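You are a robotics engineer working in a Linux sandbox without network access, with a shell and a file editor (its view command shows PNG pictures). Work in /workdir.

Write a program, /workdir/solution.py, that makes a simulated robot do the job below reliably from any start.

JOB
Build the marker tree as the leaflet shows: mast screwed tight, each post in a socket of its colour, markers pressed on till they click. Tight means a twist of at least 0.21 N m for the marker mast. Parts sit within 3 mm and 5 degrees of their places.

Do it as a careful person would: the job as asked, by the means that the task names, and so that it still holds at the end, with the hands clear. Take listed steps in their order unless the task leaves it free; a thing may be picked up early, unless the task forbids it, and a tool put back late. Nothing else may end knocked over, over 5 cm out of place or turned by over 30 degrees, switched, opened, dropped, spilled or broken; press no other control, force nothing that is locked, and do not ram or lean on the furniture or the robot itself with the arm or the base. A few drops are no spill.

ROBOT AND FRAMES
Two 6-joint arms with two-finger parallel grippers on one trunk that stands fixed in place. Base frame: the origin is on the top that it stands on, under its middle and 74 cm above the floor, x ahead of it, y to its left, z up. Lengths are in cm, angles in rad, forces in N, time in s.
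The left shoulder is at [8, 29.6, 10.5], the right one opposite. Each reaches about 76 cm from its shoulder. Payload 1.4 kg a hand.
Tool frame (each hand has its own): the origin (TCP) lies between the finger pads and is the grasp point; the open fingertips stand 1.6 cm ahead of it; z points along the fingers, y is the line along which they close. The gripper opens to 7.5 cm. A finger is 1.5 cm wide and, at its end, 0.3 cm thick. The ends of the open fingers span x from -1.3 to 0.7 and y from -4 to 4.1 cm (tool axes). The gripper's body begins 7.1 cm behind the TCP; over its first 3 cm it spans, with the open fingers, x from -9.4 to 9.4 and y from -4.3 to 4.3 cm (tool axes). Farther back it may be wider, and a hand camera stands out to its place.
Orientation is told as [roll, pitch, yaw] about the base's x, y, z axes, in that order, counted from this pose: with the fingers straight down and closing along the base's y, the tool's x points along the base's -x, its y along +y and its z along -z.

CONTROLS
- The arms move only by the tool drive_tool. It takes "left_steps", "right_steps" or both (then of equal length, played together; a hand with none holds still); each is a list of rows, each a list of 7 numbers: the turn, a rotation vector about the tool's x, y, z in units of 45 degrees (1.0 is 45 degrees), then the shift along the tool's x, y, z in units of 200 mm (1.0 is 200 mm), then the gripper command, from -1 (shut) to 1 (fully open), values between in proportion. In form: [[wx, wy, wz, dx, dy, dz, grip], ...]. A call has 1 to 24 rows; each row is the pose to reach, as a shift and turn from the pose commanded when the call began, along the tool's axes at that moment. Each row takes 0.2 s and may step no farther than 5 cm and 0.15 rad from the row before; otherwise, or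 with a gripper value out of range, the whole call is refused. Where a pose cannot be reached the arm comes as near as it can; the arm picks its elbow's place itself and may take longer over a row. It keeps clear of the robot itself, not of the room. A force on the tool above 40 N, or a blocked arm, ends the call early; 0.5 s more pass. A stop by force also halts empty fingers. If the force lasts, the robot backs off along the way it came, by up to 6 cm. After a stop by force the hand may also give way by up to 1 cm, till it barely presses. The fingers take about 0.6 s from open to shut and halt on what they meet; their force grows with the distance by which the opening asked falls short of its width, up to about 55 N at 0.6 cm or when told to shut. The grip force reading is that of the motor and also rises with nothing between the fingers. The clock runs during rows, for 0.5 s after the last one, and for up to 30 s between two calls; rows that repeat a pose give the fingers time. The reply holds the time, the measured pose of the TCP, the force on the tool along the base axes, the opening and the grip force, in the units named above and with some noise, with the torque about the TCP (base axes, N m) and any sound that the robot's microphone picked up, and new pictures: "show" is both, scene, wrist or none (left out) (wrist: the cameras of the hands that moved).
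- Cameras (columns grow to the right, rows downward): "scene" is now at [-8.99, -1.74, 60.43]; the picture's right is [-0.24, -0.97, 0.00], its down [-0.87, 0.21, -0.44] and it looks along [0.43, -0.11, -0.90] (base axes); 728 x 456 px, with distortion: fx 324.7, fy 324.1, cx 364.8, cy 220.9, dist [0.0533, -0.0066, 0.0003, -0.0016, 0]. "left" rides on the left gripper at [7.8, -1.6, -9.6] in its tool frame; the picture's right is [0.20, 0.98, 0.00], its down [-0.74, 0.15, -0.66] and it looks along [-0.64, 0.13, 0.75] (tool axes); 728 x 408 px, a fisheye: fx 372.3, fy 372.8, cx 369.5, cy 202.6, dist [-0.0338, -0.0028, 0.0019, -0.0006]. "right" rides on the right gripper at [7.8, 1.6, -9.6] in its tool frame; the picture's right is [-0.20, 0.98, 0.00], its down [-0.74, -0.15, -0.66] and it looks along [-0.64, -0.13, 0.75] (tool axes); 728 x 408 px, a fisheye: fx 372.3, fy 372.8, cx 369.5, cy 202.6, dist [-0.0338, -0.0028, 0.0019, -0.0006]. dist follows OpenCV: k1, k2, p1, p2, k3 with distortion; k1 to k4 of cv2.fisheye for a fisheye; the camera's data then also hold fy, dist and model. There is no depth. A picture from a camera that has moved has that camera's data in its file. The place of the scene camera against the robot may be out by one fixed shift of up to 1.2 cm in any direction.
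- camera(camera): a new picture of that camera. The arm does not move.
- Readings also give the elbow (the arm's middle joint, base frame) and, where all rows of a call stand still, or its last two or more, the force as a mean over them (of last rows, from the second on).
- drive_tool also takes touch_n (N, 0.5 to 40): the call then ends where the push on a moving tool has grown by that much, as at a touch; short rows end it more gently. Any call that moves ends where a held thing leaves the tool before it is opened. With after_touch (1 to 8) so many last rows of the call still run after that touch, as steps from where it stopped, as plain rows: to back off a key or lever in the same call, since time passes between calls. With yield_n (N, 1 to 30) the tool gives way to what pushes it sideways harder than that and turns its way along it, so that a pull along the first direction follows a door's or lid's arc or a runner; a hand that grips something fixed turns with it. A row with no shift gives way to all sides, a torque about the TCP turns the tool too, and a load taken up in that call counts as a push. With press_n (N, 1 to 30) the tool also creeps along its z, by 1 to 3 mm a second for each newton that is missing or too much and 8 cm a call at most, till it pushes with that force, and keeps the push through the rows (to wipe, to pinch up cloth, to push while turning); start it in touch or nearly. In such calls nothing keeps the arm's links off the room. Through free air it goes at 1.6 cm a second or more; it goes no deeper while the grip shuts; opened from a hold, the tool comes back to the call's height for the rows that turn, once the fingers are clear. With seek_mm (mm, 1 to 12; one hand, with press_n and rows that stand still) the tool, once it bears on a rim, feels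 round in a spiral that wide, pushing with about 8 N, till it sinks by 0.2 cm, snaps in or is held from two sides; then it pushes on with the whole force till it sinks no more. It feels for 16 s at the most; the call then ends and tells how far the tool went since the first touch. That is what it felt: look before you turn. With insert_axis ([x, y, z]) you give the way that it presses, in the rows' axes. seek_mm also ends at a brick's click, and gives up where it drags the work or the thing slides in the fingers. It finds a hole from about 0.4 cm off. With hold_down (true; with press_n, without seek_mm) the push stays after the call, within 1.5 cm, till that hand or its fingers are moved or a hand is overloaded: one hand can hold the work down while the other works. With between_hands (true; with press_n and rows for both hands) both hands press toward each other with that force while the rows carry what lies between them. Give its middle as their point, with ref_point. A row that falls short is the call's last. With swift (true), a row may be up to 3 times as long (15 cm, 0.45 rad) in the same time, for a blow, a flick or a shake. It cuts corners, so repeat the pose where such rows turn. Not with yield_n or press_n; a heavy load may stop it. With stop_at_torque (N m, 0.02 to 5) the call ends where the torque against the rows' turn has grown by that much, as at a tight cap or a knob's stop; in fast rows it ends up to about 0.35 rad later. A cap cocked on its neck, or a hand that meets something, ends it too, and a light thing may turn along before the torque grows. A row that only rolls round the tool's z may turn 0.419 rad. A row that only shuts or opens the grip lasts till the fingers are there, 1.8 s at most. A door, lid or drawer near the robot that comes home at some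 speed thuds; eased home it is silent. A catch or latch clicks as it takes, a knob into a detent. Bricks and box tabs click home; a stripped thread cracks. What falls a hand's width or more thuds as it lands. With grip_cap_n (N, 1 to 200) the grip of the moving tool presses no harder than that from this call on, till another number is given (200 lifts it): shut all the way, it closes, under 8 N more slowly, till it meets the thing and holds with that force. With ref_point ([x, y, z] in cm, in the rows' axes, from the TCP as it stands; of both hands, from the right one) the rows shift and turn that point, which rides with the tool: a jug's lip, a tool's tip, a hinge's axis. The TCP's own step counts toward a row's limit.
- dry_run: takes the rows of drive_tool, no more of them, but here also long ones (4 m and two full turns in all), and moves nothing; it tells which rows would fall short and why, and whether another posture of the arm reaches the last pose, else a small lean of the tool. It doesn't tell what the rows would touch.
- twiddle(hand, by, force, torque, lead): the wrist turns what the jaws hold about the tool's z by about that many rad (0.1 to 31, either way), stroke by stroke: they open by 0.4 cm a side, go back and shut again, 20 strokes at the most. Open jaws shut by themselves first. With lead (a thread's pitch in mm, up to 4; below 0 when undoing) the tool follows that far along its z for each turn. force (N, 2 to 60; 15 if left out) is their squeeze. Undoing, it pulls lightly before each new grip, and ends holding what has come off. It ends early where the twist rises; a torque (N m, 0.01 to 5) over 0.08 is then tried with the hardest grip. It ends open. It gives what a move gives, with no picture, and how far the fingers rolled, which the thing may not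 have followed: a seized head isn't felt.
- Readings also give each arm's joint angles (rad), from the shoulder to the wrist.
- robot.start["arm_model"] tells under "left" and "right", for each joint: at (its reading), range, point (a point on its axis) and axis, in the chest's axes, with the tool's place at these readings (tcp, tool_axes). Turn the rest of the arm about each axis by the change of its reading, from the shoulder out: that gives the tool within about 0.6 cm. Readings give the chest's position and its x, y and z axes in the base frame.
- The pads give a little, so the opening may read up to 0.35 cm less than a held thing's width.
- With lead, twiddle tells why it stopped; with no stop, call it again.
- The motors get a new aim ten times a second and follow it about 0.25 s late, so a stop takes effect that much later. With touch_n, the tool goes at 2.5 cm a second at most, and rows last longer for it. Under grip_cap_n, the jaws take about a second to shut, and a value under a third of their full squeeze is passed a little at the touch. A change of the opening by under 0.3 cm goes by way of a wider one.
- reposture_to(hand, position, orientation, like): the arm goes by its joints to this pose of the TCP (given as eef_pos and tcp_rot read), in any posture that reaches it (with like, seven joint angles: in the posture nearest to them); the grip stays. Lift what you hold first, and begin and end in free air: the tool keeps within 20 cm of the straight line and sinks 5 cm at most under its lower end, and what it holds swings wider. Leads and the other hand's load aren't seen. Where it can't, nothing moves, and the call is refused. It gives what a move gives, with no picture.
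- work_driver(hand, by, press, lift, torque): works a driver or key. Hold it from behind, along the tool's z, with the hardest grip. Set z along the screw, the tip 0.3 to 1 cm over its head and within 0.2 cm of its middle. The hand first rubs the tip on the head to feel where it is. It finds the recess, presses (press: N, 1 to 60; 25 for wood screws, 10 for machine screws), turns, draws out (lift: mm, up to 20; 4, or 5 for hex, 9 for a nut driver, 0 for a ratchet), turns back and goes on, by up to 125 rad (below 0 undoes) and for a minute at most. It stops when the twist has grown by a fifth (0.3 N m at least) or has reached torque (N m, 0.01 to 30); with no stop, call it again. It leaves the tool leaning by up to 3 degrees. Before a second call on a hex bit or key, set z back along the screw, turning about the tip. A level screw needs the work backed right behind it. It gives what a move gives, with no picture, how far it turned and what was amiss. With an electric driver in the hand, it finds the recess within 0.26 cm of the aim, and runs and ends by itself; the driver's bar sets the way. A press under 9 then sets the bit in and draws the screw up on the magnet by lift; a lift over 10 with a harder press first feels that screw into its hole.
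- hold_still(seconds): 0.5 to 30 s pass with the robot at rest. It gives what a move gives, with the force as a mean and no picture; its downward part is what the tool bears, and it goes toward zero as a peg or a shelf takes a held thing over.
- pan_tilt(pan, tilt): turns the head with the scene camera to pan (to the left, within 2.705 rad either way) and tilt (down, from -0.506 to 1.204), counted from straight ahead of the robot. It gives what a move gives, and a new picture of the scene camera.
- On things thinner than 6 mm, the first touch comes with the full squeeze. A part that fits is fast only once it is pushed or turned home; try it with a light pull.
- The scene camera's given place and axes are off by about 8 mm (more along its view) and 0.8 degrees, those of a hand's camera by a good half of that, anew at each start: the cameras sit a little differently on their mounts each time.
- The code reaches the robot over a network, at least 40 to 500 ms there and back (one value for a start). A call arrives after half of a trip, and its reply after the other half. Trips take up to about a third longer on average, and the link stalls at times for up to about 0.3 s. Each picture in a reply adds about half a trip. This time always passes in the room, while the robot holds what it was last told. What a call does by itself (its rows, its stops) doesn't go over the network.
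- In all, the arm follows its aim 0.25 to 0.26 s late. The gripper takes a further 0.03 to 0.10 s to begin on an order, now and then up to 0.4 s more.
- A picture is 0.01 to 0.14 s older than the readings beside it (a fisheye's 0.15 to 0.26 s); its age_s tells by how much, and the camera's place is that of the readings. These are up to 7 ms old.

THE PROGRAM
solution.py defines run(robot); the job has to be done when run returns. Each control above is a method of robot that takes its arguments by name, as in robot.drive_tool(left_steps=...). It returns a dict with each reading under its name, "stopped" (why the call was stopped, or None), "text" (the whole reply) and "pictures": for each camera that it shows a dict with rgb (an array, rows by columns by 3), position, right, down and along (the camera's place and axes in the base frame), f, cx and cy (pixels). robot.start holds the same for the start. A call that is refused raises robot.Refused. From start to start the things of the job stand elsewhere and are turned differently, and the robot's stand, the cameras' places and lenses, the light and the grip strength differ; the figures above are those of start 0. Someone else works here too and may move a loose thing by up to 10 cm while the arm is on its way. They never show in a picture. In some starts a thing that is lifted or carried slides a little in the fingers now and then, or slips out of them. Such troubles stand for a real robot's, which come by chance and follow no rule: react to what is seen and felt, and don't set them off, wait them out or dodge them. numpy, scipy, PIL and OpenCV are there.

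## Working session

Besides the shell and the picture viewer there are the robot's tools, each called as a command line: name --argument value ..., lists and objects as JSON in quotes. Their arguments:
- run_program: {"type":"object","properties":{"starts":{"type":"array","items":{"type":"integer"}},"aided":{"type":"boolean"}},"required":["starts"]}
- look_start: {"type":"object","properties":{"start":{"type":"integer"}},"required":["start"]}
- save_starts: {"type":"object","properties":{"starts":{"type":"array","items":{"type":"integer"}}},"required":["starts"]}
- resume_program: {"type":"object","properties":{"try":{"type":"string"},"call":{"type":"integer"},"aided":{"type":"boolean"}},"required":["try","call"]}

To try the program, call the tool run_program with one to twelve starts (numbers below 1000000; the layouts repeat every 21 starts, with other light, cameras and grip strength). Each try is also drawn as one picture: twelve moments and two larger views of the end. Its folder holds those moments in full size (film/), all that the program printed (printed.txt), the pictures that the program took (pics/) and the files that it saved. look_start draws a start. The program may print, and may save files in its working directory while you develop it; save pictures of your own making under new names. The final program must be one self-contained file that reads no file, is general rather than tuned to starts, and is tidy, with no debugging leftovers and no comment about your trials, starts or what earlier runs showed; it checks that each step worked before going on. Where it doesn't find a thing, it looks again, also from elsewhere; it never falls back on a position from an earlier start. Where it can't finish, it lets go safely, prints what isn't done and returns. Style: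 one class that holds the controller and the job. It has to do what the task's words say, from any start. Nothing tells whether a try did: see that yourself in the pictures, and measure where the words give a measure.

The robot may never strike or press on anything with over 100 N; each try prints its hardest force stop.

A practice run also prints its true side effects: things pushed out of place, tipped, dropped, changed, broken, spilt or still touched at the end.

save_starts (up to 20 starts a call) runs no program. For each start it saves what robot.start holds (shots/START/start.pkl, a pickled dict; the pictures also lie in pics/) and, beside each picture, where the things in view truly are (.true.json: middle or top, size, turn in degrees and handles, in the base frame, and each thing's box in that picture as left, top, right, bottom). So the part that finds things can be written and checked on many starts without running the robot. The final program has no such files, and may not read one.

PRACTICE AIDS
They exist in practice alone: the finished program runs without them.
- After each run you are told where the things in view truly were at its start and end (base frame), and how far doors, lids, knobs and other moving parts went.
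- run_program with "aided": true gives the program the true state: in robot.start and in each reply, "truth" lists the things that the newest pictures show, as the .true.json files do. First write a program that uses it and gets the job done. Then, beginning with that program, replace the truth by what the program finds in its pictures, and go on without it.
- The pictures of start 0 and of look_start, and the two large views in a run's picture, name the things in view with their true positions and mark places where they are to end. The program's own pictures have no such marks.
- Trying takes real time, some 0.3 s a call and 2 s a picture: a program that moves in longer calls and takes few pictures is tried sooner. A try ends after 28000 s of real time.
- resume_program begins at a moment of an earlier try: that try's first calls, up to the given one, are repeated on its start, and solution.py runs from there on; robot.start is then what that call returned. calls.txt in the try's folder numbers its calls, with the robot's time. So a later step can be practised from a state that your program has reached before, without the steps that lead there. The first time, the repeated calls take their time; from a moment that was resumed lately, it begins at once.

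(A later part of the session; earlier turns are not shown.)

```bash
cd /workdir/dev; cat src/70_job.py
```

```text
    # ------------------------------------------------------------ choosing grips

    def grips(self, part, how, leans, rolls=0.0, yaws=YAWS):
        """Tool poses in the part's axes, by way of holding and by turn about its axis."""
        ways = lift(how.height) @ spin(rolls + 0 * leans, AHEAD) @ spin(-leans, LEFT) @ DOWN
        if part is self.spider:
            arms = spin(ARM_ANGLES)[:, None] @ frame((3.5, 0, 0), [(0, 0, 0), (0, 0, np.pi)])
            grips = (arms.reshape(-1, 4, 4) @ ways[:, None]).reshape(-1, 1, 4, 4)
        else:
            grips = spin(yaws) @ ways[:, None]
        pose = self.world(part)
        if part in self.markers and tilt(pose) > 0.5:
            return grips @ frame((-0.05, 0, -1.05))
        shallow = how.height - how.lowest < 0.6 or tilt(pose) > 0.5
        aside = np.clip(0.2 + 0.8 * (pose @ grips)[..., 2, 0], -0.25, 0.3) if shallow else np.full(grips.shape[:2], 0.2)
        grips = grips @ frame(aside[..., None] * AHEAD)
        tips = grid((-0.53, 0.64), np.array([-1, 1]) * (how.opening / 2 + 0.28), FINGER_TIP)
        depths = [(level - apply(tools, tips)[..., 2]).max(-1) / np.maximum(-tools[..., 2, 2], 0.3)
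                  for tools, level in ((grips, how.lowest), (pose @ grips, self.ground(apply(pose @ grips, tips)) + 0.15))]
        return grips @ lift(-np.clip(np.maximum(*depths), 0.2, 1.3))

    def lifted(self, part, how, tools):
        """Where the tool goes first once it holds a part."""
        if how.width is None:
            return lift(1) @ tools
        return lift(2.2) @ tools if part is self.spider or part in self.posts else tools @ lift(-2.2)

    def rate_picks(self, hand, part, how, tools):
        steps = [tools, tools @ lift(-2.2), tools @ lift(-HOVER), self.lifted(part, how, tools)]
        return self.rate(hand, np.stack(steps, -3), how.opening, [part])

    def rate_places(self, hand, part, how, tools, rise):
        steps = [tools, lift(rise / 2) @ tools, lift(rise) @ tools, tools @ lift(-3)]
        known, part.known = part.known, False
        cost = self.rate(hand, np.stack(steps, -3), how.opening)
        part.known = known
        return cost

    def plan(self, part, direct, thorough=False, how=None):
        """The cheapest cost, hand and grip: either to take a part directly to its seat, or just to pick
        it up and stand it somewhere else."""
        how, draw = how or HANDLING[part.name], self.random.uniform
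        leans, yaws = LEANS, YAWS
        if thorough:
            leans, yaws = np.linspace(-1.15, 1.15, 46) + draw(-0.03, 0.03), np.linspace(-np.pi, np.pi, 73)[1:]
        if tilt(self.world(part)) > 0.5:
            leans, yaws = np.linspace(-np.pi, np.pi, 240 if thorough else 90), YAWS
        if direct and part is self.mast:
            leans = np.zeros(1)
        rolls = draw(-1, 1, len(leans)) * (thorough and part in self.markers) * (0.3 if how.width else 0.7)
        grips = self.grips(part, how, leans, rolls, yaws)
        awkward = np.repeat(((leans - 0.15) / 0.45) ** 2 + 10 * np.square(rolls), len(grips) // len(leans))
        best = Record(cost=np.inf, direct=direct)
        for hand in self.hands:
            picks = self.rate_picks(hand, part, how, self.world(part) @ grips)
            costs = picks.min(1) + awkward
            usable = np.isfinite(costs)
            if direct and usable.any():
                tools = self.seat_of(part) @ grips[usable]
                costs[usable] += self.rate_places(hand, part, how, tools, how.travel + 1.8).min(1)
            way = costs.argmin()
            if costs[way] < best.cost:
                best = Record(cost=costs[way], direct=direct, hand=hand, how=how, grip=grips[way, picks[way].argmin()])
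        return best

    def best_plan(self, part, direct=True):
        """A direct plan if there is a fair one; of the parts that lie on their side, only a post may have one."""
        direct = direct and (part in self.posts or tilt(self.world(part)) < 0.5)
        plans = []
        for thorough in (False, True):
            plans += [self.plan(part, choice, thorough) for choice in {direct, False}]
            best = min(plans, key=lambda plan: plan.cost + 7 * (direct and not plan.direct))
            if best.cost < 7 and best.direct == direct:
                break
        if best.cost > 12 and part.parent is None:
            spare = [self.plan(part, False, part in self.markers, how) for how in SPARE_HOLDS.get(part.name, ())]
            best = min([best] + spare, key=lambda plan: plan.cost)
        return best

    def workable_plan(self, part, direct=True):
        """A plan for picking a part up. A low one that lies too awkwardly is first drawn to a better place."""
        plan = self.best_plan(part, direct)
        if plan.cost > 18 and part.parent is None and part is not self.spider and self.top_of(part)[2] < 3.5:
            drag = self.plan_drag(part)
            if drag.cost + (6 if part is self.collar else 25) < plan.cost:
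                self.drag(part, drag)
                plan = self.best_plan(part, direct)
        if not np.isfinite(plan.cost):
            self.confirm(part, from_here=False)
            raise RuntimeError(f"no way to grasp the {part.name}")
        return plan

    def top_of(self, part):
        """The point over a part's thickest place, level with its top."""
        pose, beads = self.world(part), part.shape.beads
        return apply(pose, beads[beads[:, 3].argmax(), :3])[0] * [1, 1, 0] - underside(part.shape, DOWN @ pose) * UP

    def plan_drag(self, part):
        """The cheapest cost, hand, tool pose and shift by which a fingertip can draw a part to a better place."""
        pose, before, draw, count = self.world(part), self.snapshot(), self.random.uniform, 2500
        turns = spin(draw(0, 7, count)) @ spin(draw(0.1, 1.1, count), LEFT) @ spin(draw(0, 7, count)) @ DOWN
        corners = apply(turns, grid((-0.53, 0.64), (-0.15, 0.15), FINGER_TIP))
        tools = frame(self.top_of(part) - corners[np.arange(count), corners[..., 2].argmin(1)]) @ turns
        steps = np.stack([tools, tools @ lift(-HOVER)], 1)
        awkward = 20 * np.maximum(turns[:, 2, 0] + 0.5, 0) * (part is self.collar)  # only a sharp corner hooks the bore
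        choices = [np.argsort(self.rate(hand, steps, 0, [part]) + awkward)[:25] for hand in self.hands]
        beads, best = self.moved_beads(pose, part.shape.beads), Record(cost=np.inf)
        for shift in np.vstack([ring(length, 0) for length in (2.5, 5, 8)]):
            path = np.linspace(0, 1, 5)[:, None] * shift
            room = (self.room_at(beads[:, :3] + path[:, None], part) - beads[:, 3]).min(-1)
            if np.any(room < np.minimum(room[:, :1], 0.4) - 0.1) or self.inside_table(pose[:3, 3] + shift) < 4:
                continue
            self.put(part, None, frame(shift) @ pose, np.zeros(6))
            onward = min(self.plan(part, False).cost, 30) + norm(shift) / 2
            self.restore(before)
            for hand, some in zip(self.hands, choices):
                ways = np.concatenate([steps[some], frame(path[1:]) @ tools[some, None]], 1)
                costs = self.rate(hand, ways, 0, [part]) + awkward[some] + onward
                if costs.min() < best.cost:
                    best = Record(cost=costs.min(), hand=hand, tool=tools[some[costs.argmin()]], shift=shift)
        return best

    # ------------------------------------------------------------ picking up and putting down

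    def approach(self, hand, part, opening, grip):
        """Brings the fingers near a part and makes sure that it is there."""
        self.set_opening(hand, opening)
        self.go(hand, self.joints_for(hand, self.world(part) @ grip @ lift(-HOVER)))
        axis = self.world(part)[:3, 2]
        if part.parent is None:
            self.loosen(part, [0.1, 0.1, 0, 0, 0, 0], frame(self.world(part)[:3, 3]))
        view = self.look(hand)
        if not self.shown(view, part, 0.5):
            if part.parent is not part.home:
                self.decoys.append(self.middle(part))
                self.lose(part)
                self.find(view, part)
            raise RuntimeError(f"the {part.name} isn't where it was")
        if self.world(part)[:3, 2] @ axis < 0.95:
            raise RuntimeError(f"the {part.name} lies otherwise than it seemed")

    def grasp(self, hand, part, how, grip):
        """Closes the fingers on a part with a grip given in its own axes."""
        self.approach(hand, part, how.opening, grip)
        axis = self.world(part)[:3, 2]
        self.slide(hand, self.world(part) @ grip @ lift(-1.2))
        self.settle(hand, self.world(part) @ grip @ lift(-0.5), 0.15)
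        if not self.shown(self.look(hand), part, 0.4) or self.world(part)[:3, 2] @ axis < 0.95:
            raise RuntimeError(f"the {part.name} isn't between the fingers")
        self.settle(hand, self.world(part) @ grip, 0.09)
        self.set_opening(hand, 0)
        hand.how = how
        if not self.clasps(hand):
            raise RuntimeError(f"the fingers closed to {hand.width} cm on the {part.name}")

    @staticmethod
    def clasps(hand):
        """Whether the fingers stand as far apart as the part is wide where they hold it."""
        if hand.how.width is None:
            return hand.width > 0.3
        return abs(hand.width - hand.how.width + 0.1) < 0.35

    def pick(self, part, plan):
        hand = plan.hand
        self.grasp(hand, part, plan.how, plan.grip)
        self.attach(part, hand)
        hand.held, hand.tries = part, INSERT_TRIES * plan.direct
        self.loosen(part, [0.04, 0.15, 0.02, 0.01, 0.01, 0.03 * (part is self.spider)], self.world(hand))
        self.slide(hand, self.lifted(part, plan.how, self.world(hand)), 0.5)
        view, axis = self.check_load(hand), part.pose[:3, 2]
        if part in self.markers:
            self.note_foot(view, part)
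            hand.tries *= part.pose[:3, 2] @ axis > 0.95

    def check_load(self, hand):
        """Looks at the held part. It is taken to have slid in the fingers only if that shows in the picture."""
        part, view = hand.held, self.picture(hand.name)
        if not self.clasps(hand):
            raise RuntimeError(f"the {part.name} has left the fingers")
        pads = self.world(hand) @ lift(0.7)
        self.loosen(part, [0.02, 0.01, 0.02, 0.002, 0.005, 0.002], pads)
        before, scores, beads = self.snapshot(), [], []
        for sliding in (0, 1):
            self.restore(before)
            self.loosen(part, sliding * np.array([0.3, 0.02, 0.3, 0.01, 0.1, 0.01]), pads)
            scores.append(self.fit(view, part, 0.45) or 0)
            beads.append(apply(self.relative(view.camera, part)[0], part.shape.beads[:, :3]))
        shift = norm(np.cross(unit(beads[0]), beads[1])) * in_picture(view.lens, beads[0])
        if shift.max() < 0.1 or scores[1] < scores[0] + 0.04:
            self.restore(before)
        if self.see(view).scores.get(part.number, 1) < 0.45:
            raise RuntimeError(f"the {part.name} can't be made out in the fingers")
        return view

    def drag(self, part, plan):
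        """Presses a corner of the shut fingers on a part, and draws it along."""
        hand, grip = plan.hand, frame(-self.top_of(part) - 0.2 * unit(plan.shift)) @ plan.tool
        self.approach(hand, part, 0, inverse(self.world(part)) @ plan.tool)
        self.settle(hand, frame(self.top_of(part) + 0.7 * UP) @ grip, 0.15)
        self.look(hand)
        tool = frame(self.top_of(part)) @ grip
        self.settle(hand, lift(0.15) @ tool, 0.1)
        self.slide(hand, lift(-0.3) @ tool, 0.15, push=1.5, shake=0.006)
        self.slide(hand, frame(plan.shift - 0.3 * UP) @ tool, 0.3, push=1.5)
        self.lose(part)
        self.slide(hand, self.world(hand) @ lift(-3))
        self.find(self.look(hand), part)
        self.search([part])

    def let_go(self, hand):
        hand.held = None
        self.set_opening(hand, hand.how.opening)
        self.slide(hand, self.world(hand) @ lift(-3))

    def free_spots(self, hand, part):
        """Clear places on the table, the handiest first."""
        spots = self.cells[self.on_table & (self.inside_table(self.cells) > 10)]
        centre = self.world(self.base)[:3, 3]
        room = np.minimum(self.room_at(spots + UP, part).min(0), norm(spots - centre) - 11)
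        room -= part.shape.radius if part is self.spider else 1.5
        nearer = min(self.hands, key=lambda arm: norm(arm.home[:3, 3] - centre))
        strain = sum(np.maximum(abs(norm(spots - arm.home[:3, 3]) - 32) - 7, 0) for arm in (hand, nearer))
        cost = strain / 4 + np.maximum(9 - room, 0) + norm(spots - self.middle(part)) / 30
        chosen = []
        for spot in spots[np.argsort(cost)][np.sort(cost) < 14]:
            if all(norm(spot - other) > 5 for other in chosen):
                chosen.append(spot)
        return chosen[:15]

    def put_down(self, hand):
        """Stands the held part where it can be taken to its seat from. A post, which would topple, and
        a part that can't be stood up at once are laid down, with the top toward the arm, or else as it is held."""
        part, best = hand.held, (np.inf, None)
        rests = HANDLING[part.name].rests
        upright = block_diag(inverse(part.pose)[:3, :3], 1)
        tools = spin(YAWS)[:, None] @ np.vstack([upright @ spin(np.outer(rests, [1, -1]).ravel(), LEFT), [DOWN]])
        poses = tools @ part.pose
        slants = np.arccos(np.clip(poses[..., 2, 2], -1, 1))
        unsuited = 8 * abs(slants - rests[0]) + np.repeat([0, 15], [2 * len(rests), 1])
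        tools = frame(np.concatenate([-poses[..., :2, 3], -underside(part.shape, poses)[..., None]], -1)) @ tools
        for spot in self.free_spots(hand, part):
            costs = self.rate_places(hand, part, hand.how, frame(spot) @ tools, 2) + unsuited
            costs += 4 * (np.sin(slants) + poses[..., :3, 2] @ unit(spot - hand.home[:3, 3]))
            if costs.min() > best[0] or not np.isfinite(costs.min()):
                continue
            tool, before = frame(spot) @ tools.reshape(-1, 4, 4)[costs.argmin()], self.snapshot()
            self.put(part, None, self.rest_of(part, tool @ part.pose), np.zeros(6))
            onward = min(self.plan(part, part in self.posts or tilt(part.pose) < 0.5).cost, 30)
            self.restore(before)
            best = min(best, (costs.min() + onward, tool), key=lambda pair: pair[0])
            if best[0] < 4:
                break
        if best[1] is None:
            raise RuntimeError(f"no place to put the {part.name} down")
        self.go(hand, self.joints_for(hand, lift(2) @ best[1]))
        self.settle(hand, lift(0.6) @ best[1], 0.3)
        self.slide(hand, best[1], 0.15, push=3.5)
        pose = self.rest_of(part, self.world(part))
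        self.lose(part)
        self.lay(part, pose, 0.3, 0.1)
        part.foot = 30 * np.maximum(MARKER_RESTS[:, :3, 2] @ pose[:3, 2], 0) ** 8 * (tilt(pose) > 0.5)
        self.let_go(hand)
        self.look(hand)

    def rest_of(self, part, pose):
< truncated lines 267-310 >
...rm(offset[:2, 3]) < 0.1 and tilt(offset) < 0.02:
                break

    def insert(self, hand):
        """Pushes the held part onto its seat. Raises RuntimeError unless it is seen or heard to go home."""
        part, how = hand.held, HANDLING[hand.held.name]
        self.check_load(hand)
        self.sounds = ""
        for attempt in range(4):
            self.line_up(hand, how.travel + 0.35)
            aside = frame(self.random.normal(size=3) * [0.08, 0.08, 0] * (attempt > 1))
            self.slide(hand, aside @ self.tool_over(hand, how.travel - 0.3), 0.12, shake=0.006)
            sunk = self.offset(part)[2, 3] < how.travel - 0.15
            if not sunk:
                self.slide(hand, aside @ self.tool_over(hand, how.travel), 0.12, push=min(how.push, 4), shake=0.012)
                sunk = self.offset(part)[2, 3] < how.travel - 0.15
            if sunk and part is self.spider:
                self.settle(hand, self.tool_over(hand, KEY_HEIGHT + 0.45), 0.085, part.pose[:3, 3])
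                self.slide(hand, aside @ self.tool_over(hand, KEY_HEIGHT - 0.35), 0.12, shake=0.006)
            if sunk or part is self.mast:
                self.slide(hand, self.tool_over(hand, 0), 0.25, push=how.push / 2)
                with suppress(RuntimeError):
                    self.slide(hand, self.tool_over(hand, 0), 0.25, push=how.push)
                if self.gone_home(hand):
                    return
            if self.offset(part)[2, 3] > 0.7 * how.travel:
                self.learn_from_rim(hand)
            if not self.pull_up(hand, max(how.travel + 1 - self.offset(part)[2, 3], 1)) and part is self.mast:
                return
            if attempt % 2 == 0:
                self.look_from_aside(hand)
        raise RuntimeError(f"the {part.name} doesn't go onto its seat")

    def pull_up(self, hand, height):
        """Lifts the held part gently; False if it is fast."""
        start = self.world(hand)
        self.slide(hand, lift(height) @ start, 0.3)
        return self.world(hand)[2, 3] > start[2, 3] + 0.25 * height

    def look_from_aside(self, hand):
        """Looks at the held part with the other hand's camera, as its own can't tell well how far it is."""
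        part, other, aim, tried = hand.held, self.other(hand), self.aim, []
        points = apply(self.world(part), part.shape.beads[:, :3])
        for _ in range(3):
            view = self.take_best_view([other], points, np.ones(len(points)), tried)
            if view is not None and self.shown(self.see(view), part, 0.7):
                break
        with suppress(RuntimeError):
            self.park(other, np.vstack(self.arm_beads(hand, hand.q, hand.width)))
        self.aim = aim

    def learn_from_rim(self, hand):
        """A part that has missed its seat rests at a known height, which tells how far it is from the camera."""
        part = hand.held
        place = self.world(part)[:3, 3]
        sight = unit(place - self.world(hand.camera)[:3, 3])
        self.loosen(part, [0.03, 0.03, 0.3, 0, 0, 0], frame(place) @ swing(UP, sight))
        spread = [np.inf, np.inf, 0.06] + [np.inf] * 3
        self.impose(part, part.home, spread, part.seat @ lift(HANDLING[part.name].travel - 0.03))
        self.look(hand)

    def gone_home(self, hand):
        part = hand.held
        if part in self.markers:
            return "snap" in self.sounds or "click" in self.sounds
        if part not in self.posts:
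            self.check_load(hand)
        offset = self.offset(part)
        return offset[2, 3] < (0.45 if part in self.posts else 0.25) and norm(offset[:2, 3]) < 0.85

    def note_seated(self, hand):
        part, hand.held = hand.held, None
        height, heading = 0.1 if part is self.mast else 0.06, 0.01 * (part is self.spider)
        self.put(part, part.home, part.seat, [0.04, 0.04, height, 0.012, 0.012, heading])

    def mount(self, part):
        """Takes a part to its seat from wherever it is, by way of the table if one grip won't do."""
        for _ in range(8):
            if part.parent is part.home:
                break
            if not part.known:
                self.search([part])
            if part.parent not in self.hands:
                self.pick(part, self.workable_plan(part))
            hand = part.parent
            hand.tries -= 1
            if hand.tries < 0 and (part not in self.posts or hand.how.width is None) or not self.carry(hand):
                self.put_down(hand)
                continue
            self.insert(hand)
            if part is self.mast:
                grip = inverse(self.seat_of(part)) @ self.tool_over(hand, 0)
                self.note_seated(hand)
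                self.screw(hand, grip)
            else:
                self.slide(hand, self.world(hand), 0.2)
                self.note_seated(hand)
                self.let_go(hand)
        else:
            raise RuntimeError(f"the {part.name} can't be brought to its seat")
        if part is self.mast and not self.snug:
            plan = self.workable_plan(part)
            self.grasp(plan.hand, part, HANDLING["mast"], plan.grip)
            self.screw(plan.hand, inverse(lift(part.pose[2, 3])) @ part.pose @ plan.grip)
        self.confirm(part)

    def confirm(self, part, from_here=True):
        """Makes sure by sight that a part is where it is taken to be."""
        hand, tried = min(self.hands, key=lambda arm: norm(self.world(arm)[:3, 3] - self.middle(part))), []
        view, scores = self.picture(hand.name) if from_here else None, []
        for _ in range(4):
            if view is not None:
                scores.append(self.see(view).scores.get(part.number, 0))
                if scores[-1] > 0.55:
                    return
            view = self.take_best_view(self.hands, self.middle(part)[None], np.ones(1), tried)
        if scores and max(scores) < 0.4:
            self.decoys.append(self.middle(part))
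            self.lose(part)
            raise RuntimeError(f"the {part.name} isn't where it should be")

    # ------------------------------------------------------------ screwing the mast

    def around_mast(self, grip, yaws):
        return self.world(self.base) @ lift(self.mast.pose[2, 3]) @ spin(yaws) @ grip

    def turn(self, hand, grip, first, last, push=0.0, step=0.14, **options):
        """Turns the tool about the mast from one yaw of a grip to another."""
        self.sync(hand)
        yaws = np.linspace(first, last, int(abs(last - first) / step) + 2)[1:]
        postures = self.joints_for(hand, self.around_mast(grip, yaws))
        return self.play(hand, [q + self.pushing(hand, q, -push * UP) for q in postures], **options)

    def sweep(self, hand, grip, opening):
        """The highest and the lowest yaw to which a grip can be turned about the mast from yaw zero."""
        ends = []
        for way in (1, -1):
            yaws = way * np.arange(0, 4.5, 0.05)
            costs = self.rate(hand, self.around_mast(grip, yaws)[:, None], opening, [self.mast])
            ends.append(yaws[max(np.argmax(np.r_[costs[1:] > 12, True]) - 1, 0)])
        return ends

    def screw(self, hand, grip):
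        """Spins the grasped mast down its stud, stroke by stroke, until it is snug."""
        mast = self.mast
        first, last = self.sweep(hand, grip, 2.2)
        self.turn(hand, grip, 0, first, push=2)
        turned = 0
        while turned < 2.5 * THREAD_TURNS and first - last > 1:
            free = self.turn(hand, grip, first, last, push=3, stop_at_torque=0.15)
            yaw = twist(inverse(self.around_mast(np.eye(4), 0)) @ self.world(hand) @ inverse(grip))[5]
            yaw = last if free else last - 0.5 + (yaw - last + 0.5) % (2 * np.pi)
            turned += max(first - yaw, 1)
            self.set_opening(hand, 2.2)
            self.loosen(mast, [0.01, 0.01, 0.08, 0.005, 0.005, 0])
            self.look(hand)
            left = mast.pose[2, 3] - MAST_LEVEL
            if left < 0.15 and (not free or turned > 1.4 * THREAD_TURNS):
                break
            self.turn(hand, grip, yaw, first)
            self.set_opening(hand, 0)
            if not self.clasps(hand) or left > 0.42 and turned > 0.6 * THREAD_TURNS:
                self.attach(mast, hand)
                hand.held = mast
                raise RuntimeError("the mast's thread doesn't catch")
        self.snug = True
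        self.let_go(hand)

    def tighten(self):
        """Turns the mast by its hub, with as many grips as it takes, until the twist is high enough."""
        mast, how = self.mast, HANDLING["hub"]
        grips = self.grips(mast, how, np.radians([-30, -24, -18, 18, 26]))
        tools = self.world(mast) @ grips
        steps = np.stack([tools @ lift(-HOVER), tools @ lift(-2.2), *(np.roll(tools, n, 1) for n in range(6))], 2)
        for attempt in range(10):
            costs = np.array([[self.rate(hand, steps[:, :, :count], how.opening, [mast]) + 8 - count
                               for count in (8, 6, 4)] for hand in self.hands]).min(1)
            if not np.isfinite(costs.min()):
                raise RuntimeError("no room to grasp the mast's hub")
            arm, way, yaw = np.unravel_index(costs.argmin(), costs.shape)
            hand = self.hands[arm]
            self.grasp(hand, mast, how, grips[way, yaw])
            torque = self.wrench(hand, inverse(lift(mast.pose[2, 3])) @ mast.pose @ grips[way, yaw], how.opening)
            self.let_go(hand)
            if torque > max(TIGHTENING - 0.04 * attempt, TIGHT + 0.08):
                return
        raise RuntimeError("the mast doesn't get tight")

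    def wrench(self, hand, grip, opening):
        """Turns the grasped hub in small steps as far as there is room; gives the twist that was reached."""
        torques, reached = [0, 0], 0
        for yaw in np.arange(0, max(self.sweep(hand, grip, opening)[1], -1.8), -0.06):
            self.turn(hand, grip, yaw, yaw - 0.06, step=0.02)
            torques.append(hand.torque[2])
            reached = max(reached, np.median(torques[-3:]))
            if reached > TIGHTENING:
                break
        self.slide(hand, self.world(hand))
        return reached

    # ------------------------------------------------------------ the job

    def assign_seats(self):
        """Gives each part its seat, and lists the parts in the leaflet's order, the low ones of a kind first."""
        along = (inverse(self.world(self.base)) @ self.world(self.rack))[:2, 0]
        key = spin(np.round(np.arctan2(along[1], along[0]) / (np.pi / 2)) * np.pi / 2)
        length = {post.number: POST_LENGTH[colour] for post, colour in zip(self.posts, COLOURS)}
        posts = sorted(self.posts, key=lambda post: length[post.number])
        small = sorted(self.small, key=lambda marker: norm(self.middle(marker) - self.middle(self.base)))
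        seats = [(self.spider, self.base, lift(SPIDER_LEVEL) @ key), (self.collar, self.base, lift(COLLAR_LEVEL)),
                 (self.mast, self.base, lift(THREAD_START)), (self.large, self.mast, lift(MAST_LENGTH - PIN_LENGTH))]
        seats += [(post, self.spider, frame((*socket, SOCKET_DEPTH))) for post, socket in zip(self.posts, SOCKETS)]
        seats += [(marker, post, lift(length[post.number] - PIN_LENGTH)) for marker, post in zip(small, posts)]
        for part, home, seat in seats:
            part.home, part.seat = home, seat
        self.parts = [self.spider, self.collar, self.mast, *posts, *small, self.large]

    def in_the_way(self, part):
        """Whether a loose part would hinder the spider, or be hard to grasp beside the growing tree."""
        if part.parent is not None or norm((self.middle(part) - self.middle(self.base))[:2]) > 18:
            return False
        before, cost = self.snapshot(), self.plan(part, False).cost
        for earlier in self.parts[:self.parts.index(part)]:
            self.put(earlier, earlier.home, earlier.seat, np.zeros(6))
        spider, own = (self.moved_beads(self.world(body), body.shape.beads) for body in (self.spider, part))
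        under = np.min(cdist(spider[:, :2], own[:, :2]) - spider[:, 3:] - own[:, 3]) < 0.8
        hard = self.plan(part, False).cost > min(cost + 2.5, 20)
        self.restore(before)
        return under or hard

    def clear_away(self, part):
        if not part.known:
            self.search([part])
        if part.parent is None and self.in_the_way(part):
            self.pick(part, self.workable_plan(part, direct=False))
        if part.parent in self.hands:
            self.put_down(part.parent)

    def recover(self):
        """After a hitch: takes note of a part that has left the fingers, and backs the last hand off."""
        hand, posture = self.aim
        self.barred.append((hand, posture))
        if hand.held is not None and not self.clasps(hand):
            self.lose(hand.held)
            hand.held = None
        cramped = self.gaps(hand, hand.q[None], hand.width, load=hand.held).min() < 1
        if hand.held is not None and cramped and not self.pull_up(hand, 2) and hand.held is self.mast:
            self.slide(hand, self.world(hand))
            self.note_seated(hand)
        if hand.held is None and hand.opening == 0:
            self.set_opening(hand, min(hand.width + 1.8, 7.5))
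        if hand.held is None and cramped:
            self.slide(hand, self.world(hand) @ lift(-2.5), 0.4)

    def persist(self, step, *arguments):
        """Tries a step again and again, each time from the state that the last try left."""
        self.barred = []
        for tries_left in range(TRIES, -1, -1):
            try:
                return step(*arguments)
            except RuntimeError:
                with suppress(RuntimeError):
                    self.recover()
                if not tries_left:
                    raise

    def withdraw(self):
        """Puts down whatever is still held and takes both hands away from the tree."""
        for hand in self.hands:
            with suppress(RuntimeError):
                if hand.held is not None:
                    self.put_down(hand)
            with suppress(RuntimeError):
                self.set_opening(hand, max(hand.opening, 3.5))
                self.park(hand)

    def build(self):
        done = []
        try:
            self.wake()
            self.persist(self.survey)
            self.assign_seats()
            for part in self.parts[1:]:
                with suppress(RuntimeError):
                    self.persist(self.clear_away, part)
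            for part in self.parts:
                self.persist(self.mount, part)
                if part is self.mast:
                    self.persist(self.tighten)
                done.append(part)
            print("The marker tree is built.")
        except (RuntimeError, LookupError) as error:
            print(f"Stopped: {error}. Not done:", ", ".join(part.name for part in self.parts if part not in done))
        self.withdraw()


def run(robot):
    TreeBuilder(robot).build()
```

```bash
cd /workdir/dev; cat v5.py; grep -n "E\[" harness.py; sed -n 1,200p harness.py | cut -c1-260
```

```text
# v5.py run:pic:body[:halfx] ... crop around a body, without and with overlay
from dbg import *
ims=[]
for a in sys.argv[1:]:
    run,n,part,*h=a.split(':'); b,v=load(run,n); b.see(v); body=b.bodies[int(part)]; h=int(h[0]) if h else 120
    for dots in (False,True): ims.append(cv2.resize(around(b,v,body,(h,h*2//3),int(np.ceil(360/h)),dots),(720,480),interpolation=cv2.INTER_AREA))
    print(a,{b.bodies[i].name+str(i):int(s*99) for i,s in v.scores.items()})
sheet(ims,2)


# ======================= dev harness =======================
import pickle as _pk, os as _os, time as _tm, traceback as _tb, functools as _ft
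np.set_printoptions(precision=2, suppress=True, linewidth=200)
def _extra(o):
    return [l for l in o.get('text','').split('\n') if l and not l.startswith(('left_','right_','chest','head pan','time_s')) and 'joints allow' not in l]
class Dev(TreeBuilder):
    ncalls=0; now=0.; npic=0; depth=0; verbose=True
    def __getstate__(s):
        d=dict(s.__dict__); d.pop('robot',None); d['sounds']=''; return d
    def say(s,*a):
        if getattr(s,'mute',0): return
        open('trace.txt','a').write(f'[{s.ncalls} {s.now:.0f}s] '+'  '*s.depth+' '.join(str(x) for x in a)+'\n')
    def call(s,control,**k):
        o=super().call(control,**k); s.ncalls+=1; s.now=o.get('time_s',s.now); s.last=o.get('truth')
        if s.last: s.truths={**getattr(s,'truths',{}),**{(t['name'],tuple(t['centre'])):t for t in s.last}}
        x=_extra(o)
        if s.now>getattr(s,'cap',2700): s.cap=1e9; raise LookupError('dev time cap')
        if (x and control not in('camera','pan_tilt')) or o.get('stopped'): s.say('TEXT',control,o.get('stopped'),x)
        return o
    def view_of(s,name,picture):
        v=super().view_of(name,picture); s.npic+=1; v.n=s.npic
        _os.makedirs('v',exist_ok=True); p=dict(picture); p['rgb']=cv2.imencode('.jpg',picture['rgb'],[cv2.IMWRITE_JPEG_QUALITY,97,cv2.IMWRITE_JPEG_SAMPLING_FACTOR,cv2.IMWRITE_JPEG_SAMPLING_FACTOR_444])[1]
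        d=s.__getstate__(); d['cov']=s.cov
        _pk.dump((d,name,p),open(f'v/{s.npic}.pkl','wb')); return v
    def see(s,view,*a):
        v=super().see(view,*a)
        s.say(f'pic {view.n} {view.camera.name}',' '.join(f"{s.tag(s.bodies[i])}:{int(x*99)}" for i,x in view.scores.items())); return v
    def find(s,view,body):
        r=super().find(view,body)
        if r: s.say('found',s.tag(body),s.world(body)[:3,3],f'{view.scores[body.number]:.2f} tilt {np.degrees(tilt(s.world(body))):.0f}')
        return r
    def tag(s,b): return ''.join(w[0] for w in b.name.split())+str(b.number) if ' ' in b.name else b.name[:4]
    def fmt(s,x):
        if isinstance(x,Record): return s.tag(x) if hasattr(x,'number') else '.'
        if isinstance(x,np.ndarray) and x.shape==(4,4): return str(x[:3,3])
        if isinstance(x,np.ndarray) and x.size>6: return '..'
        if isinstance(x,(tuple,list)): return '('+','.join(s.fmt(y) for y in x[:4])+')'
        return f'{x:.2f}' if isinstance(x,float) else str(x)
    def compare(s):
        out=[]
        for b in s.parts+[s.leaflet]:
            if not b.known: out.append(s.tag(b)+':?'); continue
            c=apply(s.world(b),b.shape.centre)[0]; T=[np.array(k[1]) for k in getattr(s,'truths',{}) if k[0].endswith(b.name)]
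            if T:
                e=min(norm((t-c)[:2]) for t in T)
                if e>(1.5 if b is not s.leaflet else 2.5): out.append(f'{s.tag(b)}:{e:.1f}')
        return ' '.join(out)
    def checkpoint(s,name):
        _pk.dump(s.__getstate__(),open(f'ck_{name}.pkl','wb')); s.say('CHECKPOINT',name,'call',s.ncalls)
    def off(s,hand):
        p=hand.held
        if p is None or not hasattr(p,'home'): return ''
        o=s.offset(p)
        if norm(o[:3,3])>8: return ''
        J=s.relative(p.home,p)[1]
        return f'off {o[:3,3]} tilt {np.degrees(tilt(o)):.1f} sd {np.sqrt(np.diag(J@s.cov@J.T))[:3]}'
    def slide(s,hand,tool,*a,**k):
        super().slide(hand,tool,*a,**k); T=s.world(hand)
        s.say('slide',k or '','miss',T[:3,3]-tool[:3,3],'F',hand.force,'w',hand.width,s.off(hand))
    def turn(s,hand,grip,a,b,*r,**k):
        x=super().turn(hand,grip,a,b,*r,**k); s.say(f'turn {a:.2f} {b:.2f}',x,'F',hand.force,'T',hand.torque,'w',hand.width,'mast z',f'{s.mast.pose[2,3]:.2f}'); return x
    def check_load(s,hand):
        p=hand.held; P=p.pose
        try: v=super().check_load(hand)
        finally: s.say('  held',p.pose[:3,3],p.pose[:3,2],s.off(hand),'MOVED'*bool(norm(apply(P,p.shape.beads[:,:3])-apply(p.pose,p.shape.beads[:,:3])).max()>.25),s.terr(p),s.terr(getattr(p,'home',None)))
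        return v
    def terr(s,p):
        if p is None or p is s.base or not s.last: return ''
        h={'spider':1.9,'collar':.9,'mast':10.7,'small marker':2.03,'large marker':2.95}.get(p.name) or POST_LENGTH[p.name.split()[0]]
        c=apply(s.world(p),np.array([0,0,h/2]))[0]; T=[t for t in s.last if t['name'].endswith(p.name)]
        if not T: return ''
        t=min(T,key=lambda t:norm(t['centre']-c)); return f"E{np.round(t['centre']-c,1)} t{t['tilt']}/{np.degrees(tilt(s.world(p))):.0f}"
    def learn_from_rim(s,hand):
        super().learn_from_rim(hand); s.say('  rim',s.off(hand),s.terr(hand.held),s.terr(hand.held.home))
    def plan(s,part,direct,thorough=False,how=None):
        t=_tm.process_time(); p=super().plan(part,direct,thorough,how); x=''
        if hasattr(p,'hand'): T=s.world(part)@p.grip; x=f'{p.hand.name} z {T[:3,2]} x {T[:3,0]}'
        s.say('plan',s.tag(part),'direct' if direct else 'relay','thorough'*thorough,how.height if how else '',f'{p.cost:.1f}',x,f'cpu {_tm.process_time()-t:.1f}'); return p
    def plan_drag(s,part):
        s.mute=True
        try: p=super().plan_drag(part)
        finally: s.mute=False
        s.say('drag plan',f'{p.cost:.1f}',*([p.hand.name,p.shift,'z',p.tool[:3,2],'x',p.tool[:3,0]] if np.isfinite(p.cost) else [])); return p
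    drop=None; carrying=False
    def carry(s,hand):
        s.carrying=True
        try: return super().carry(hand)
        finally: s.carrying=False
    def play(s,hand,postures,**k):
        if s.carrying and hand.held is not None and hand.held.name==s.drop and len(postures)>6:
            s.drop=None; cut=int(len(postures)*np.random.default_rng(len(postures)).uniform(.25,.9)); super().play(hand,postures[:cut])
            hand.opening=hand.width+1.5; super().play(hand,[hand.command]*2); hand.opening=0; super().play(hand,[hand.command]*3)
            raise RuntimeError(f'DEV DROP of {hand.held.name} at {s.middle(hand.held)}')
        return super().play(hand,postures,**k)
    def recover(s):
        s.hitches=getattr(s,'hitches',0)+1; return super().recover()
    def assign_seats(s):
        super().assign_seats(); print('survey',f'{s.now:.0f}s',s.compare()); s.checkpoint('survey')
    def persist(s,step,*a):
        r=super().persist(step,*a)
        if step.__name__ in ('mount','tighten'): s.checkpoint(s.tag(a[0]) if a else 'tight')
        return r
    def go_on(s,stop=None):
        try:
            for part in s.parts:
                if part.parent is not part.home: s.persist(s.mount,part)
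                if part is s.mast and not _os.environ.get('TIGHT') and not any(p.parent is p.home for p in s.posts): s.persist(s.tighten)
                if s.tag(part)==stop: break
        except (RuntimeError,LookupError) as e: print('Stopped',e)
        s.withdraw()
    def withdraw(s):
        super().withdraw(); print(f'end {s.now:.0f}s calls {s.ncalls} pics {s.npic} hitches',getattr(s,'hitches',0))
def _traced(name):
    f=getattr(Dev,name)
    def g(s,*a,**k):
        s.say(name,*[s.fmt(x) for x in a]); s.depth+=1; t=_tm.process_time()
        try:
            r=f(s,*a,**k)
            if r is not None: s.say('->',s.fmt(r),f'cpu {_tm.process_time()-t:.1f}')
            return r
        except RuntimeError as e:
            if not hasattr(e,'said'): s.say('RAISE',e); e.said=1; print(f'[{s.ncalls}] {name}:',e)
            raise
        finally: s.depth-=1
    g.__name__=name; setattr(Dev,name,g)
for _n in 'survey travel grasp pick carry insert line_up let_go mount search screw tighten wrench sweep confirm recover put_down drag clear_away withdraw look_from_aside'.split():
    if hasattr(Dev,_n): _traced(_n)
def restore(robot,path):
    d=Dev.__new__(Dev); d.__dict__.update(_pk.load(open(path,'rb'))); d.robot=robot; d.depth=0; d.read(robot.start); return d
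def restore_pic(robot,run,n):
    d=Dev.__new__(Dev); d.__dict__.update(_pk.load(open(f'/workdir/runs/{run}/v/{n}.pkl','rb'))[0]); d.robot=robot; d.depth=0; d.read(robot.start); d.cap=d.now+1500
    for x in d.bodies:
        if x.name in SHAPES: x.shape=SHAPES[x.name]
    return d
```

```bash
cd /workdir/dev; cat src/40_find.py; sed -n 262,315p src/70_job.py
```

```text
    # ------------------------------------------------------------ finding things

    def see(self, view):
        """Fits all known things to a picture; if none fits, once more with less trust in the arm."""
        hand = view.camera.parent
        if hand in self.hands:
            self.fit(view, hand.fingers, 0.7)
        self.fit_things(view)
        scores = [score for number, score in view.scores.items() if self.bodies[number].parent is not hand]
        if hand in self.hands and scores and max(scores) < 0.5:
            passing = slice(hand.slot.stop - 6, hand.slot.stop)
            self.cov[passing, passing] += np.diag((3 * self.passing_error()) ** 2)
            self.fit_things(view)
        return view

    def fit_things(self, view):
        for body in (self.base, self.rack, *self.feet, self.spider, self.mast, self.collar, *self.posts, *self.markers):
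            if body.known:
                least = 0.45 if norm(self.relative(view.camera, body)[0][:3, 3]) < 16 else 0.6
                score = self.fit(view, body, least)
                if score is not None and score < 0.8 and body.parent is None and self.prop_height(body, body.pose) > 1:
                    self.try_leanings(view, body)
                if body in self.markers and body.parent is None and self.shown(view, body, least):
                    self.note_foot(view, body)

    def shown(self, view, body, least=0.6):
        return view.scores.get(body.number, 0) >= least

    def note_foot(self, view, marker):
        """Adds up the evidence for each way that a marker's black foot may point, and follows the best.
        Black doesn't count where the ball's own shade may cause it, so only a lifted marker proves upright."""
        globe, foot = marker.shape.solids
        camera, centre = self.world(view.camera), apply(self.world(marker), globe.centre)[0]
        eye, across = camera[:3, 3] - centre, np.linspace(-1.5, 1.5, 25) * globe.radius
        rays = unit(apply(swing(UP, unit(eye)), grid(across, across, 0)) - eye)
        seen, lifted = rays @ camera[:3, :3], marker.parent is not None
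        _, material, owner = self.cast(view.camera, seen)
        clear = in_picture(view.lens, seen, 1) & ((material == 0) | np.isin(owner, [marker.number, self.rack.number]))
        clear = cv2.erode(clear.reshape(25, 25).astype(np.uint8), np.ones((3, 3))).ravel() > 0
        if clear.sum() < 150:
            return
        behind = first_hit(globe, eye + globe.centre, rays)
        beneath = norm((eye - rays * (globe.radius + eye[2]) / rays[:, 2:])[:, :2]) < 1.3 * globe.radius * (not lifted)
        shade = np.where(np.isfinite(behind), lifted | (eye[2] + rays[:, 2] * behind < 0.45 * globe.radius), beneath)
        brightness = pixel_values(view.image, project(view.lens, seen)).mean(1)
        nearby = cv2.dilate((brightness * clear).reshape(25, 25), cv2.getStructuringElement(cv2.MORPH_ELLIPSE, (7, 7)))
        brightness /= (nearby.ravel() + np.percentile(brightness[clear], 70)) / 2 + 1
        dark = np.minimum(np.interp(brightness, [0.43, 0.58, 0.68, 0.83], [1, 0, 0, -1]), ~shade) * clear
        areas = [first_hit(foot, eye @ rest[:3, :3] + globe.centre, rays @ rest[:3, :3]) < behind for rest in MARKER_RESTS]
        areas[0] &= lifted
        marker.foot = marker.foot + np.array(areas) @ dark * min(1, 25 / norm(eye)) ** 2
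        best = MARKER_RESTS[np.argmax(marker.foot + 8 * (np.arange(len(MARKER_RESTS)) == 0))]
        if best[:3, 2] @ self.world(marker)[:3, 2] < 0.95:
            pose = frame(centre) @ best @ frame(-globe.centre)
            if lifted:
                marker.pose = inverse(self.world(marker.parent)) @ pose
            else:
                self.try_pose(view, marker, self.rest_of(marker, pose))

    def table_outline(self):
        return cv2.convexHull(self.cells[self.on_table, :2].astype(np.float32))[:, 0]

    def inside_table(self, points):
        """How far points lie inside the part of the table that has been seen."""
        corners = self.table_outline()
        inward = unit(np.roll(corners, -1, 0) - corners)[:, ::-1] * [-1, 1]
        return np.min(points[..., :2] @ inward.T - np.sum(corners * inward, 1), -1)

    def beyond_table(self, camera, rays, margin=0):
        """Which rays in a camera's axes miss the table."""
        pose = self.world(camera)
        rays = rays @ pose[:3, :3].T
        return self.inside_table(pose[:3, 3] + rays * pose[2, 3] / np.maximum(-rays[..., 2:], 0.01)) < -margin

    def note_table(self, view):
        """Notes which cells show table and which have now been looked at."""
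        points = apply(inverse(self.world(view.camera)), self.cells)
        chosen = np.flatnonzero(in_picture(view.lens, points) & (norm(points) < 3 * self.world(view.camera)[2, 3]))
        points = points[chosen]
        clear = self.cast(view.camera, unit(points))[0] > norm(points) - 3
        plain = cv2.erode(view.hues["table"].astype(np.uint8), np.ones((5, 5)))
        _, labels, stats, _ = cv2.connectedComponentsWithStats(plain)
        wide = (stats[:, cv2.CC_STAT_AREA] > 3000)[labels] & (plain > 0)
        self.on_table[chosen[clear & pixel_values(wide, project(view.lens, points))]] = True
        self.unseen[chosen[clear]] *= 1 - self.chance(norm(points[clear]))

    @staticmethod
    def chance(distances):
        """How likely a small thing is to be noticed from so far."""
        return np.clip(1.05 - distances / 200, 0, 0.9)

    def ground(self, points):
        """Height of what a thing at these places stands on."""
        height = np.zeros(points.shape[:-1])
        for board in (self.rack, self.block):
            if board.known:
                local = apply(inverse(self.world(board)), points * [1, 1, 0] + 0.3 * UP)
                height[distance(board.shape.solids[0], local).reshape(height.shape) < 0] = 0.585
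        return height

    def taken_pixels(self, view):
        """Where the picture shows the robot or a thing that is accounted for."""
        width, height = view.lens.size
        pixels = grid(np.arange(1, height, 3), np.arange(1, width, 3), 0)[:, 1::-1]
        _, material, owner = self.cast(view.camera, unproject(view.lens, pixels))
        doubtful = [part.number for part in self.parts if part.known and view.scores.get(part.number, 1) < 0.4]
        taken = (material > 0) & ~np.isin(owner, [self.rack.number, self.block.number, *doubtful])
        taken = taken.astype(np.uint8) + np.isin(owner, [foot.number for foot in self.feet])
        taken = cv2.resize(taken.reshape(len(range(1, height, 3)), -1), (width, height), interpolation=cv2.INTER_NEAREST)
        return (taken == 1) | (taken == 2) & view.hues["black"]

    def likeness(self, view, taken, name, poses):
        """How well the hues of the picture agree with a thing at each pose."""
        seen, shares = inverse(self.world(view.camera)) @ poses, []
        for hue, points in PROBES[name].items():
            points = apply(seen, points)
            pixels = project(view.lens, points)
            hidden = pixel_values(taken, pixels) | ~in_picture(view.lens, points, 1)
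            shares.append(np.where(hidden, 0.5, pixel_values(view.hues[hue], pixels)).mean(1))
        return np.prod(np.array(shares) + 0.02, 0) ** (1 / len(shares))

    def guesses(self, view, body):
        """Poses at which the hues suggest a thing, best first."""
        taken, camera = self.taken_pixels(view), self.world(view.camera)
        hue, anchors = next(iter(PROBES[body.name].items()))
        pixels = np.argwhere(view.hues[hue] & ~taken)[:, ::-1]
        if len(pixels) < 3:
            return []
        rays = unproject(view.lens, pixels)
        rays = rays[~self.beyond_table(view.camera, rays, 15)] @ camera[:3, :3].T
        rays = rays[rays[:, 2] < -0.3]
        if len(rays) < 3:
            return []
        count = min(150 * len(rays), 15000)
        rests = [np.eye(4), LYING.get(body.name, np.eye(4)) if body.fallen else np.eye(4)]
        poses = spin(self.random.uniform(-np.pi, np.pi, count)) @ self.random.choice(rests, count)
        rays, anchors = self.random.choice(rays, count), apply(poses, self.random.choice(anchors, count)[:, None])[:, 0]
        places = camera[:3, 3] - anchors + rays * (anchors[:, 2:] - camera[2, 3]) / rays[:, 2:]
        if body in self.parts:
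            places += rays * self.ground(places + anchors)[:, None] / rays[:, 2:]
        poses = frame(places) @ poses
        scores = self.likeness(view, taken, body.name, poses) * (self.inside_table(places) > -3)
        found, size = [], body.shape.radius
        while len(found) < 8 and scores.max() > 0.5:
            best = poses[scores.argmax()]
            scores[norm(poses[:, :2, 3] - best[:2, 3]) < min(1.3 * size, 4)] = 0
            for step in (0.2, 0.1, 0.05, 0.03):
                jitter = self.random.normal(size=(200, 3)) * step * [size / 2, size / 2, 1]
                jitter[0] = 0
                trials = frame(best[:3, 3] + jitter * [1, 1, 0], jitter * UP) @ frame(-best[:3, 3]) @ best
                merits = self.likeness(view, taken, body.name, trials)
                good = trials[merits > merits.max() - 0.02]
                best = good[norm(good[:, :3] - good[:, :3].mean(0)).sum(1).argmin()]
            found.append((merits.max(), best))
        return [pose for merit, pose in sorted(found, key=lambda pair: -pair[0]) if merit > 0.68]

    def lay(self, body, pose, doubt, turn_doubt):
        """Assumes that a thing rests at about this pose."""
        lying = tilt(pose) > 0.5
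        turning = lying or body not in self.parts or body is self.spider
        slant = (0.12 if body in self.markers else 0.04) if lying else 0.003 if body in self.parts else 0
        middle = apply(pose, body.shape.centre)[0] if lying else pose[:3, 3]
        by_board = body in self.parts and self.ground(middle + ring(1.5, 0)).any()
        prop = self.prop_height(body, pose)
        height, slant = max(0.25 if by_board else 0.1 if lying else 0.015, 0.4 * prop), slant + 0.07 * prop
        self.put(body, None, pose, [doubt, doubt, height, slant, slant, turn_doubt * turning], frame(middle))

    def prop_height(self, part, pose):
        """How high the things reach on which a fallen mast or post may have come to lean."""
        if part.name not in LYING or tilt(pose) < 0.5:
            return 0
        heights = np.array([0.5, 1.8, 3.0])
        points = apply(pose, part.shape.beads[:, :3]) * [1, 1, 0] + heights[:, None, None] * UP
        return np.max(heights * (self.room_at(points, part).min((0, 2)) < 0.7))

    def try_leanings(self, view, part):
        """Fits a fallen part anew at other slants, as it looks much the same if it leans on something."""
        pose, before = self.world(part), self.snapshot()
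        pivot = apply(pose, 1.5 * UP)[0]
        axis = unit(np.cross(pose[:3, 2], self.world(view.camera)[:3, 3] - pivot))
        fits = [(view.scores[part.number], before)]
        for leaning in frame(pivot, np.outer([-0.25, 0.25, 0.5, 0.75], axis)) @ frame(-pivot) @ pose:
            score = self.try_pose(view, part, leaning) * (underside(part.shape, part.pose) > -0.5)
            fits.append((score - 0.06, self.snapshot()))
            self.restore(before)
        view.scores[part.number], best = max(fits, key=lambda pair: pair[0])
        self.restore(best)

    def try_pose(self, view, body, pose):
        """Fits a thing from a guess that was made in this picture."""
        self.lay(body, pose, 6, 0.5)
        sight = pose[:3, 3] - self.world(view.camera)[:3, 3]
        doubt = 0.003 * norm(sight) + 0.04 * body.shape.radius
        self.impose(body, view.camera, [doubt, doubt] + [np.inf] * 4, axes=frame(pose[:3, 3]) @ swing(UP, unit(sight)))
        self.impose(body, view.camera, [np.inf] * 5 + [0.12 if body in self.markers else 0.06], axes=frame(pose[:3, 3]))
        return self.fit(view, body, 0.4 if body is self.leaflet else 0.6) or 0

    def find(self, view, body):
        """Looks for a thing anywhere in a picture."""
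        before, best = self.snapshot(), (0, None)
        for pose in self.guesses(view, body):
            score = self.try_pose(view, body, pose)
            if score >= (0.4 if body is self.leaflet else 0.6) and score > best[0] + 0.05 and self.plausible(view, body):
                best = score, self.snapshot()
            self.restore(before)
        view.scores[body.number] = best[0]
        if best[1] is None:
            return False
        self.restore(best[1])
        if body in self.markers:
            self.note_foot(view, body)
        if body is self.rack:
            for post, cup in zip(self.posts, CUPS):
                self.put(post, self.rack, frame((*cup, 0.7)), [0.03, 0.03, 0.02, 0.015, 0.015, 0])
        return True

    def plausible(self, view, body):
        """Rules out things that are found in another one or where a closer look has found nothing twice,
        and tells apart the pale round things, whose outlines are much alike from afar."""
        centre = self.middle(body)
        for other in self.parts:
            if other.known and other is not body and other.name == body.name and self.shown(view, other):
                if norm(self.middle(other) - centre) < 1.2:
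                    return False
        if sum(norm(decoy - centre) < 2.5 for decoy in self.decoys) > 1:
            return False
        if body is self.base:
            apart = min(distance(foot.shape.solids[0], apply(inverse(foot.pose), centre))[0] for foot in self.feet)
            return apart > 3 and self.shown(view, body, 0.7)
        if body is self.block:
            return self.rack.known and norm(centre - self.middle(self.rack)) > 20
        if body not in (self.collar, *self.markers):
            along = apply(self.relative(view.camera, body)[0], body.shape.beads[:, :3])
            return tilt(body.pose) < 0.5 or np.mean(self.cast(view.camera, unit(along))[2] == body.number) > 0.7
        seen = self.relative(view.camera, body)[0]
        sight = apply(seen, body.shape.solids[0].centre)[0]
        face = seen @ lift(0.87) if body is self.collar else frame(sight) @ swing(UP, unit(sight))
        probes = [apply(seen, points) for points in PROBES[body.name].values()]
        probes += [apply(face, ring(radius, 0)) for radius in (0.15, 0.32 * HANDLING[body.name].width)]
        pale, ground, middle, rim = (np.median(pixel_values(view.image, project(view.lens, points)).sum(1)) for points in probes)
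        if body is self.collar:
            return middle < 0.95 * rim and pale > 1.3 * ground
        return middle > 0.95 * rim and pale > 0.95 * ground and self.shown(view, body, 0.7)
        part.foot = 30 * np.maximum(MARKER_RESTS[:, :3, 2] @ pose[:3, 2], 0) ** 8 * (tilt(pose) > 0.5)
        self.let_go(hand)
        self.look(hand)

    def rest_of(self, part, pose):
        """The pose in which a part that is let go at this one comes to rest."""
        if tilt(pose) > 0.5:
            rest = spin(np.arctan2(pose[1, 2], pose[0, 2])) @ spin(tilt(pose), LEFT)
        else:
            rest = spin(np.arctan2(pose[1, 0], pose[0, 0]))
        place = (apply(pose, part.shape.centre) - apply(rest, part.shape.centre))[0] * [1, 1, 0]
        return frame(place + (self.ground(place) - underside(part.shape, rest)) * UP) @ rest

    # ------------------------------------------------------------ mounting

    def seat_of(self, part):
        return self.world(part.home) @ part.seat

    def offset(self, part):
        """Where a part is in the axes of its seat."""
        return inverse(self.seat_of(part)) @ self.world(part)

    def tool_over(self, hand, gap):
        """The tool pose that holds the hand's part straight over its seat."""
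        part, seat = hand.held, self.seat_of(hand.held) @ lift(gap)
        if part is not self.spider:
            now = self.world(part)
            seat[:3, :3] = (swing(now[:3, 2], seat[:3, 2]) @ now)[:3, :3]
        return seat @ inverse(part.pose)

    def carry(self, hand):
        """Takes the held part over its seat; False if it can't be mounted as it is held."""
        part = hand.held
        rise = HANDLING[part.name].travel + 1.8
        turns = spin(np.zeros(1) if part is self.spider else np.arange(72) * np.pi / 36)
        tools = self.seat_of(part) @ turns @ inverse(part.pose)
        cost = self.rate_places(hand, part, hand.how, tools, rise)
        if cost.min() > 25:
            return False
        self.go(hand, self.joints_for(hand, lift(rise) @ tools[cost.argmin()]))
        return True

    def line_up(self, hand, gap):
        part = hand.held
        for _ in range(3):
            self.settle(hand, self.tool_over(hand, gap), 0.085, part.pose[:3, 3])
            self.check_load(hand)
            offset = self.offset(part)
            if norm(offset[:2, 3]) < 0.1 and tilt(offset) < 0.02:
                break

    def insert(self, hand):
        """Pushes the held part onto its seat. Raises RuntimeError unless it is seen or heard to go home."""
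        part, how = hand.held, HANDLING[hand.held.name]
```

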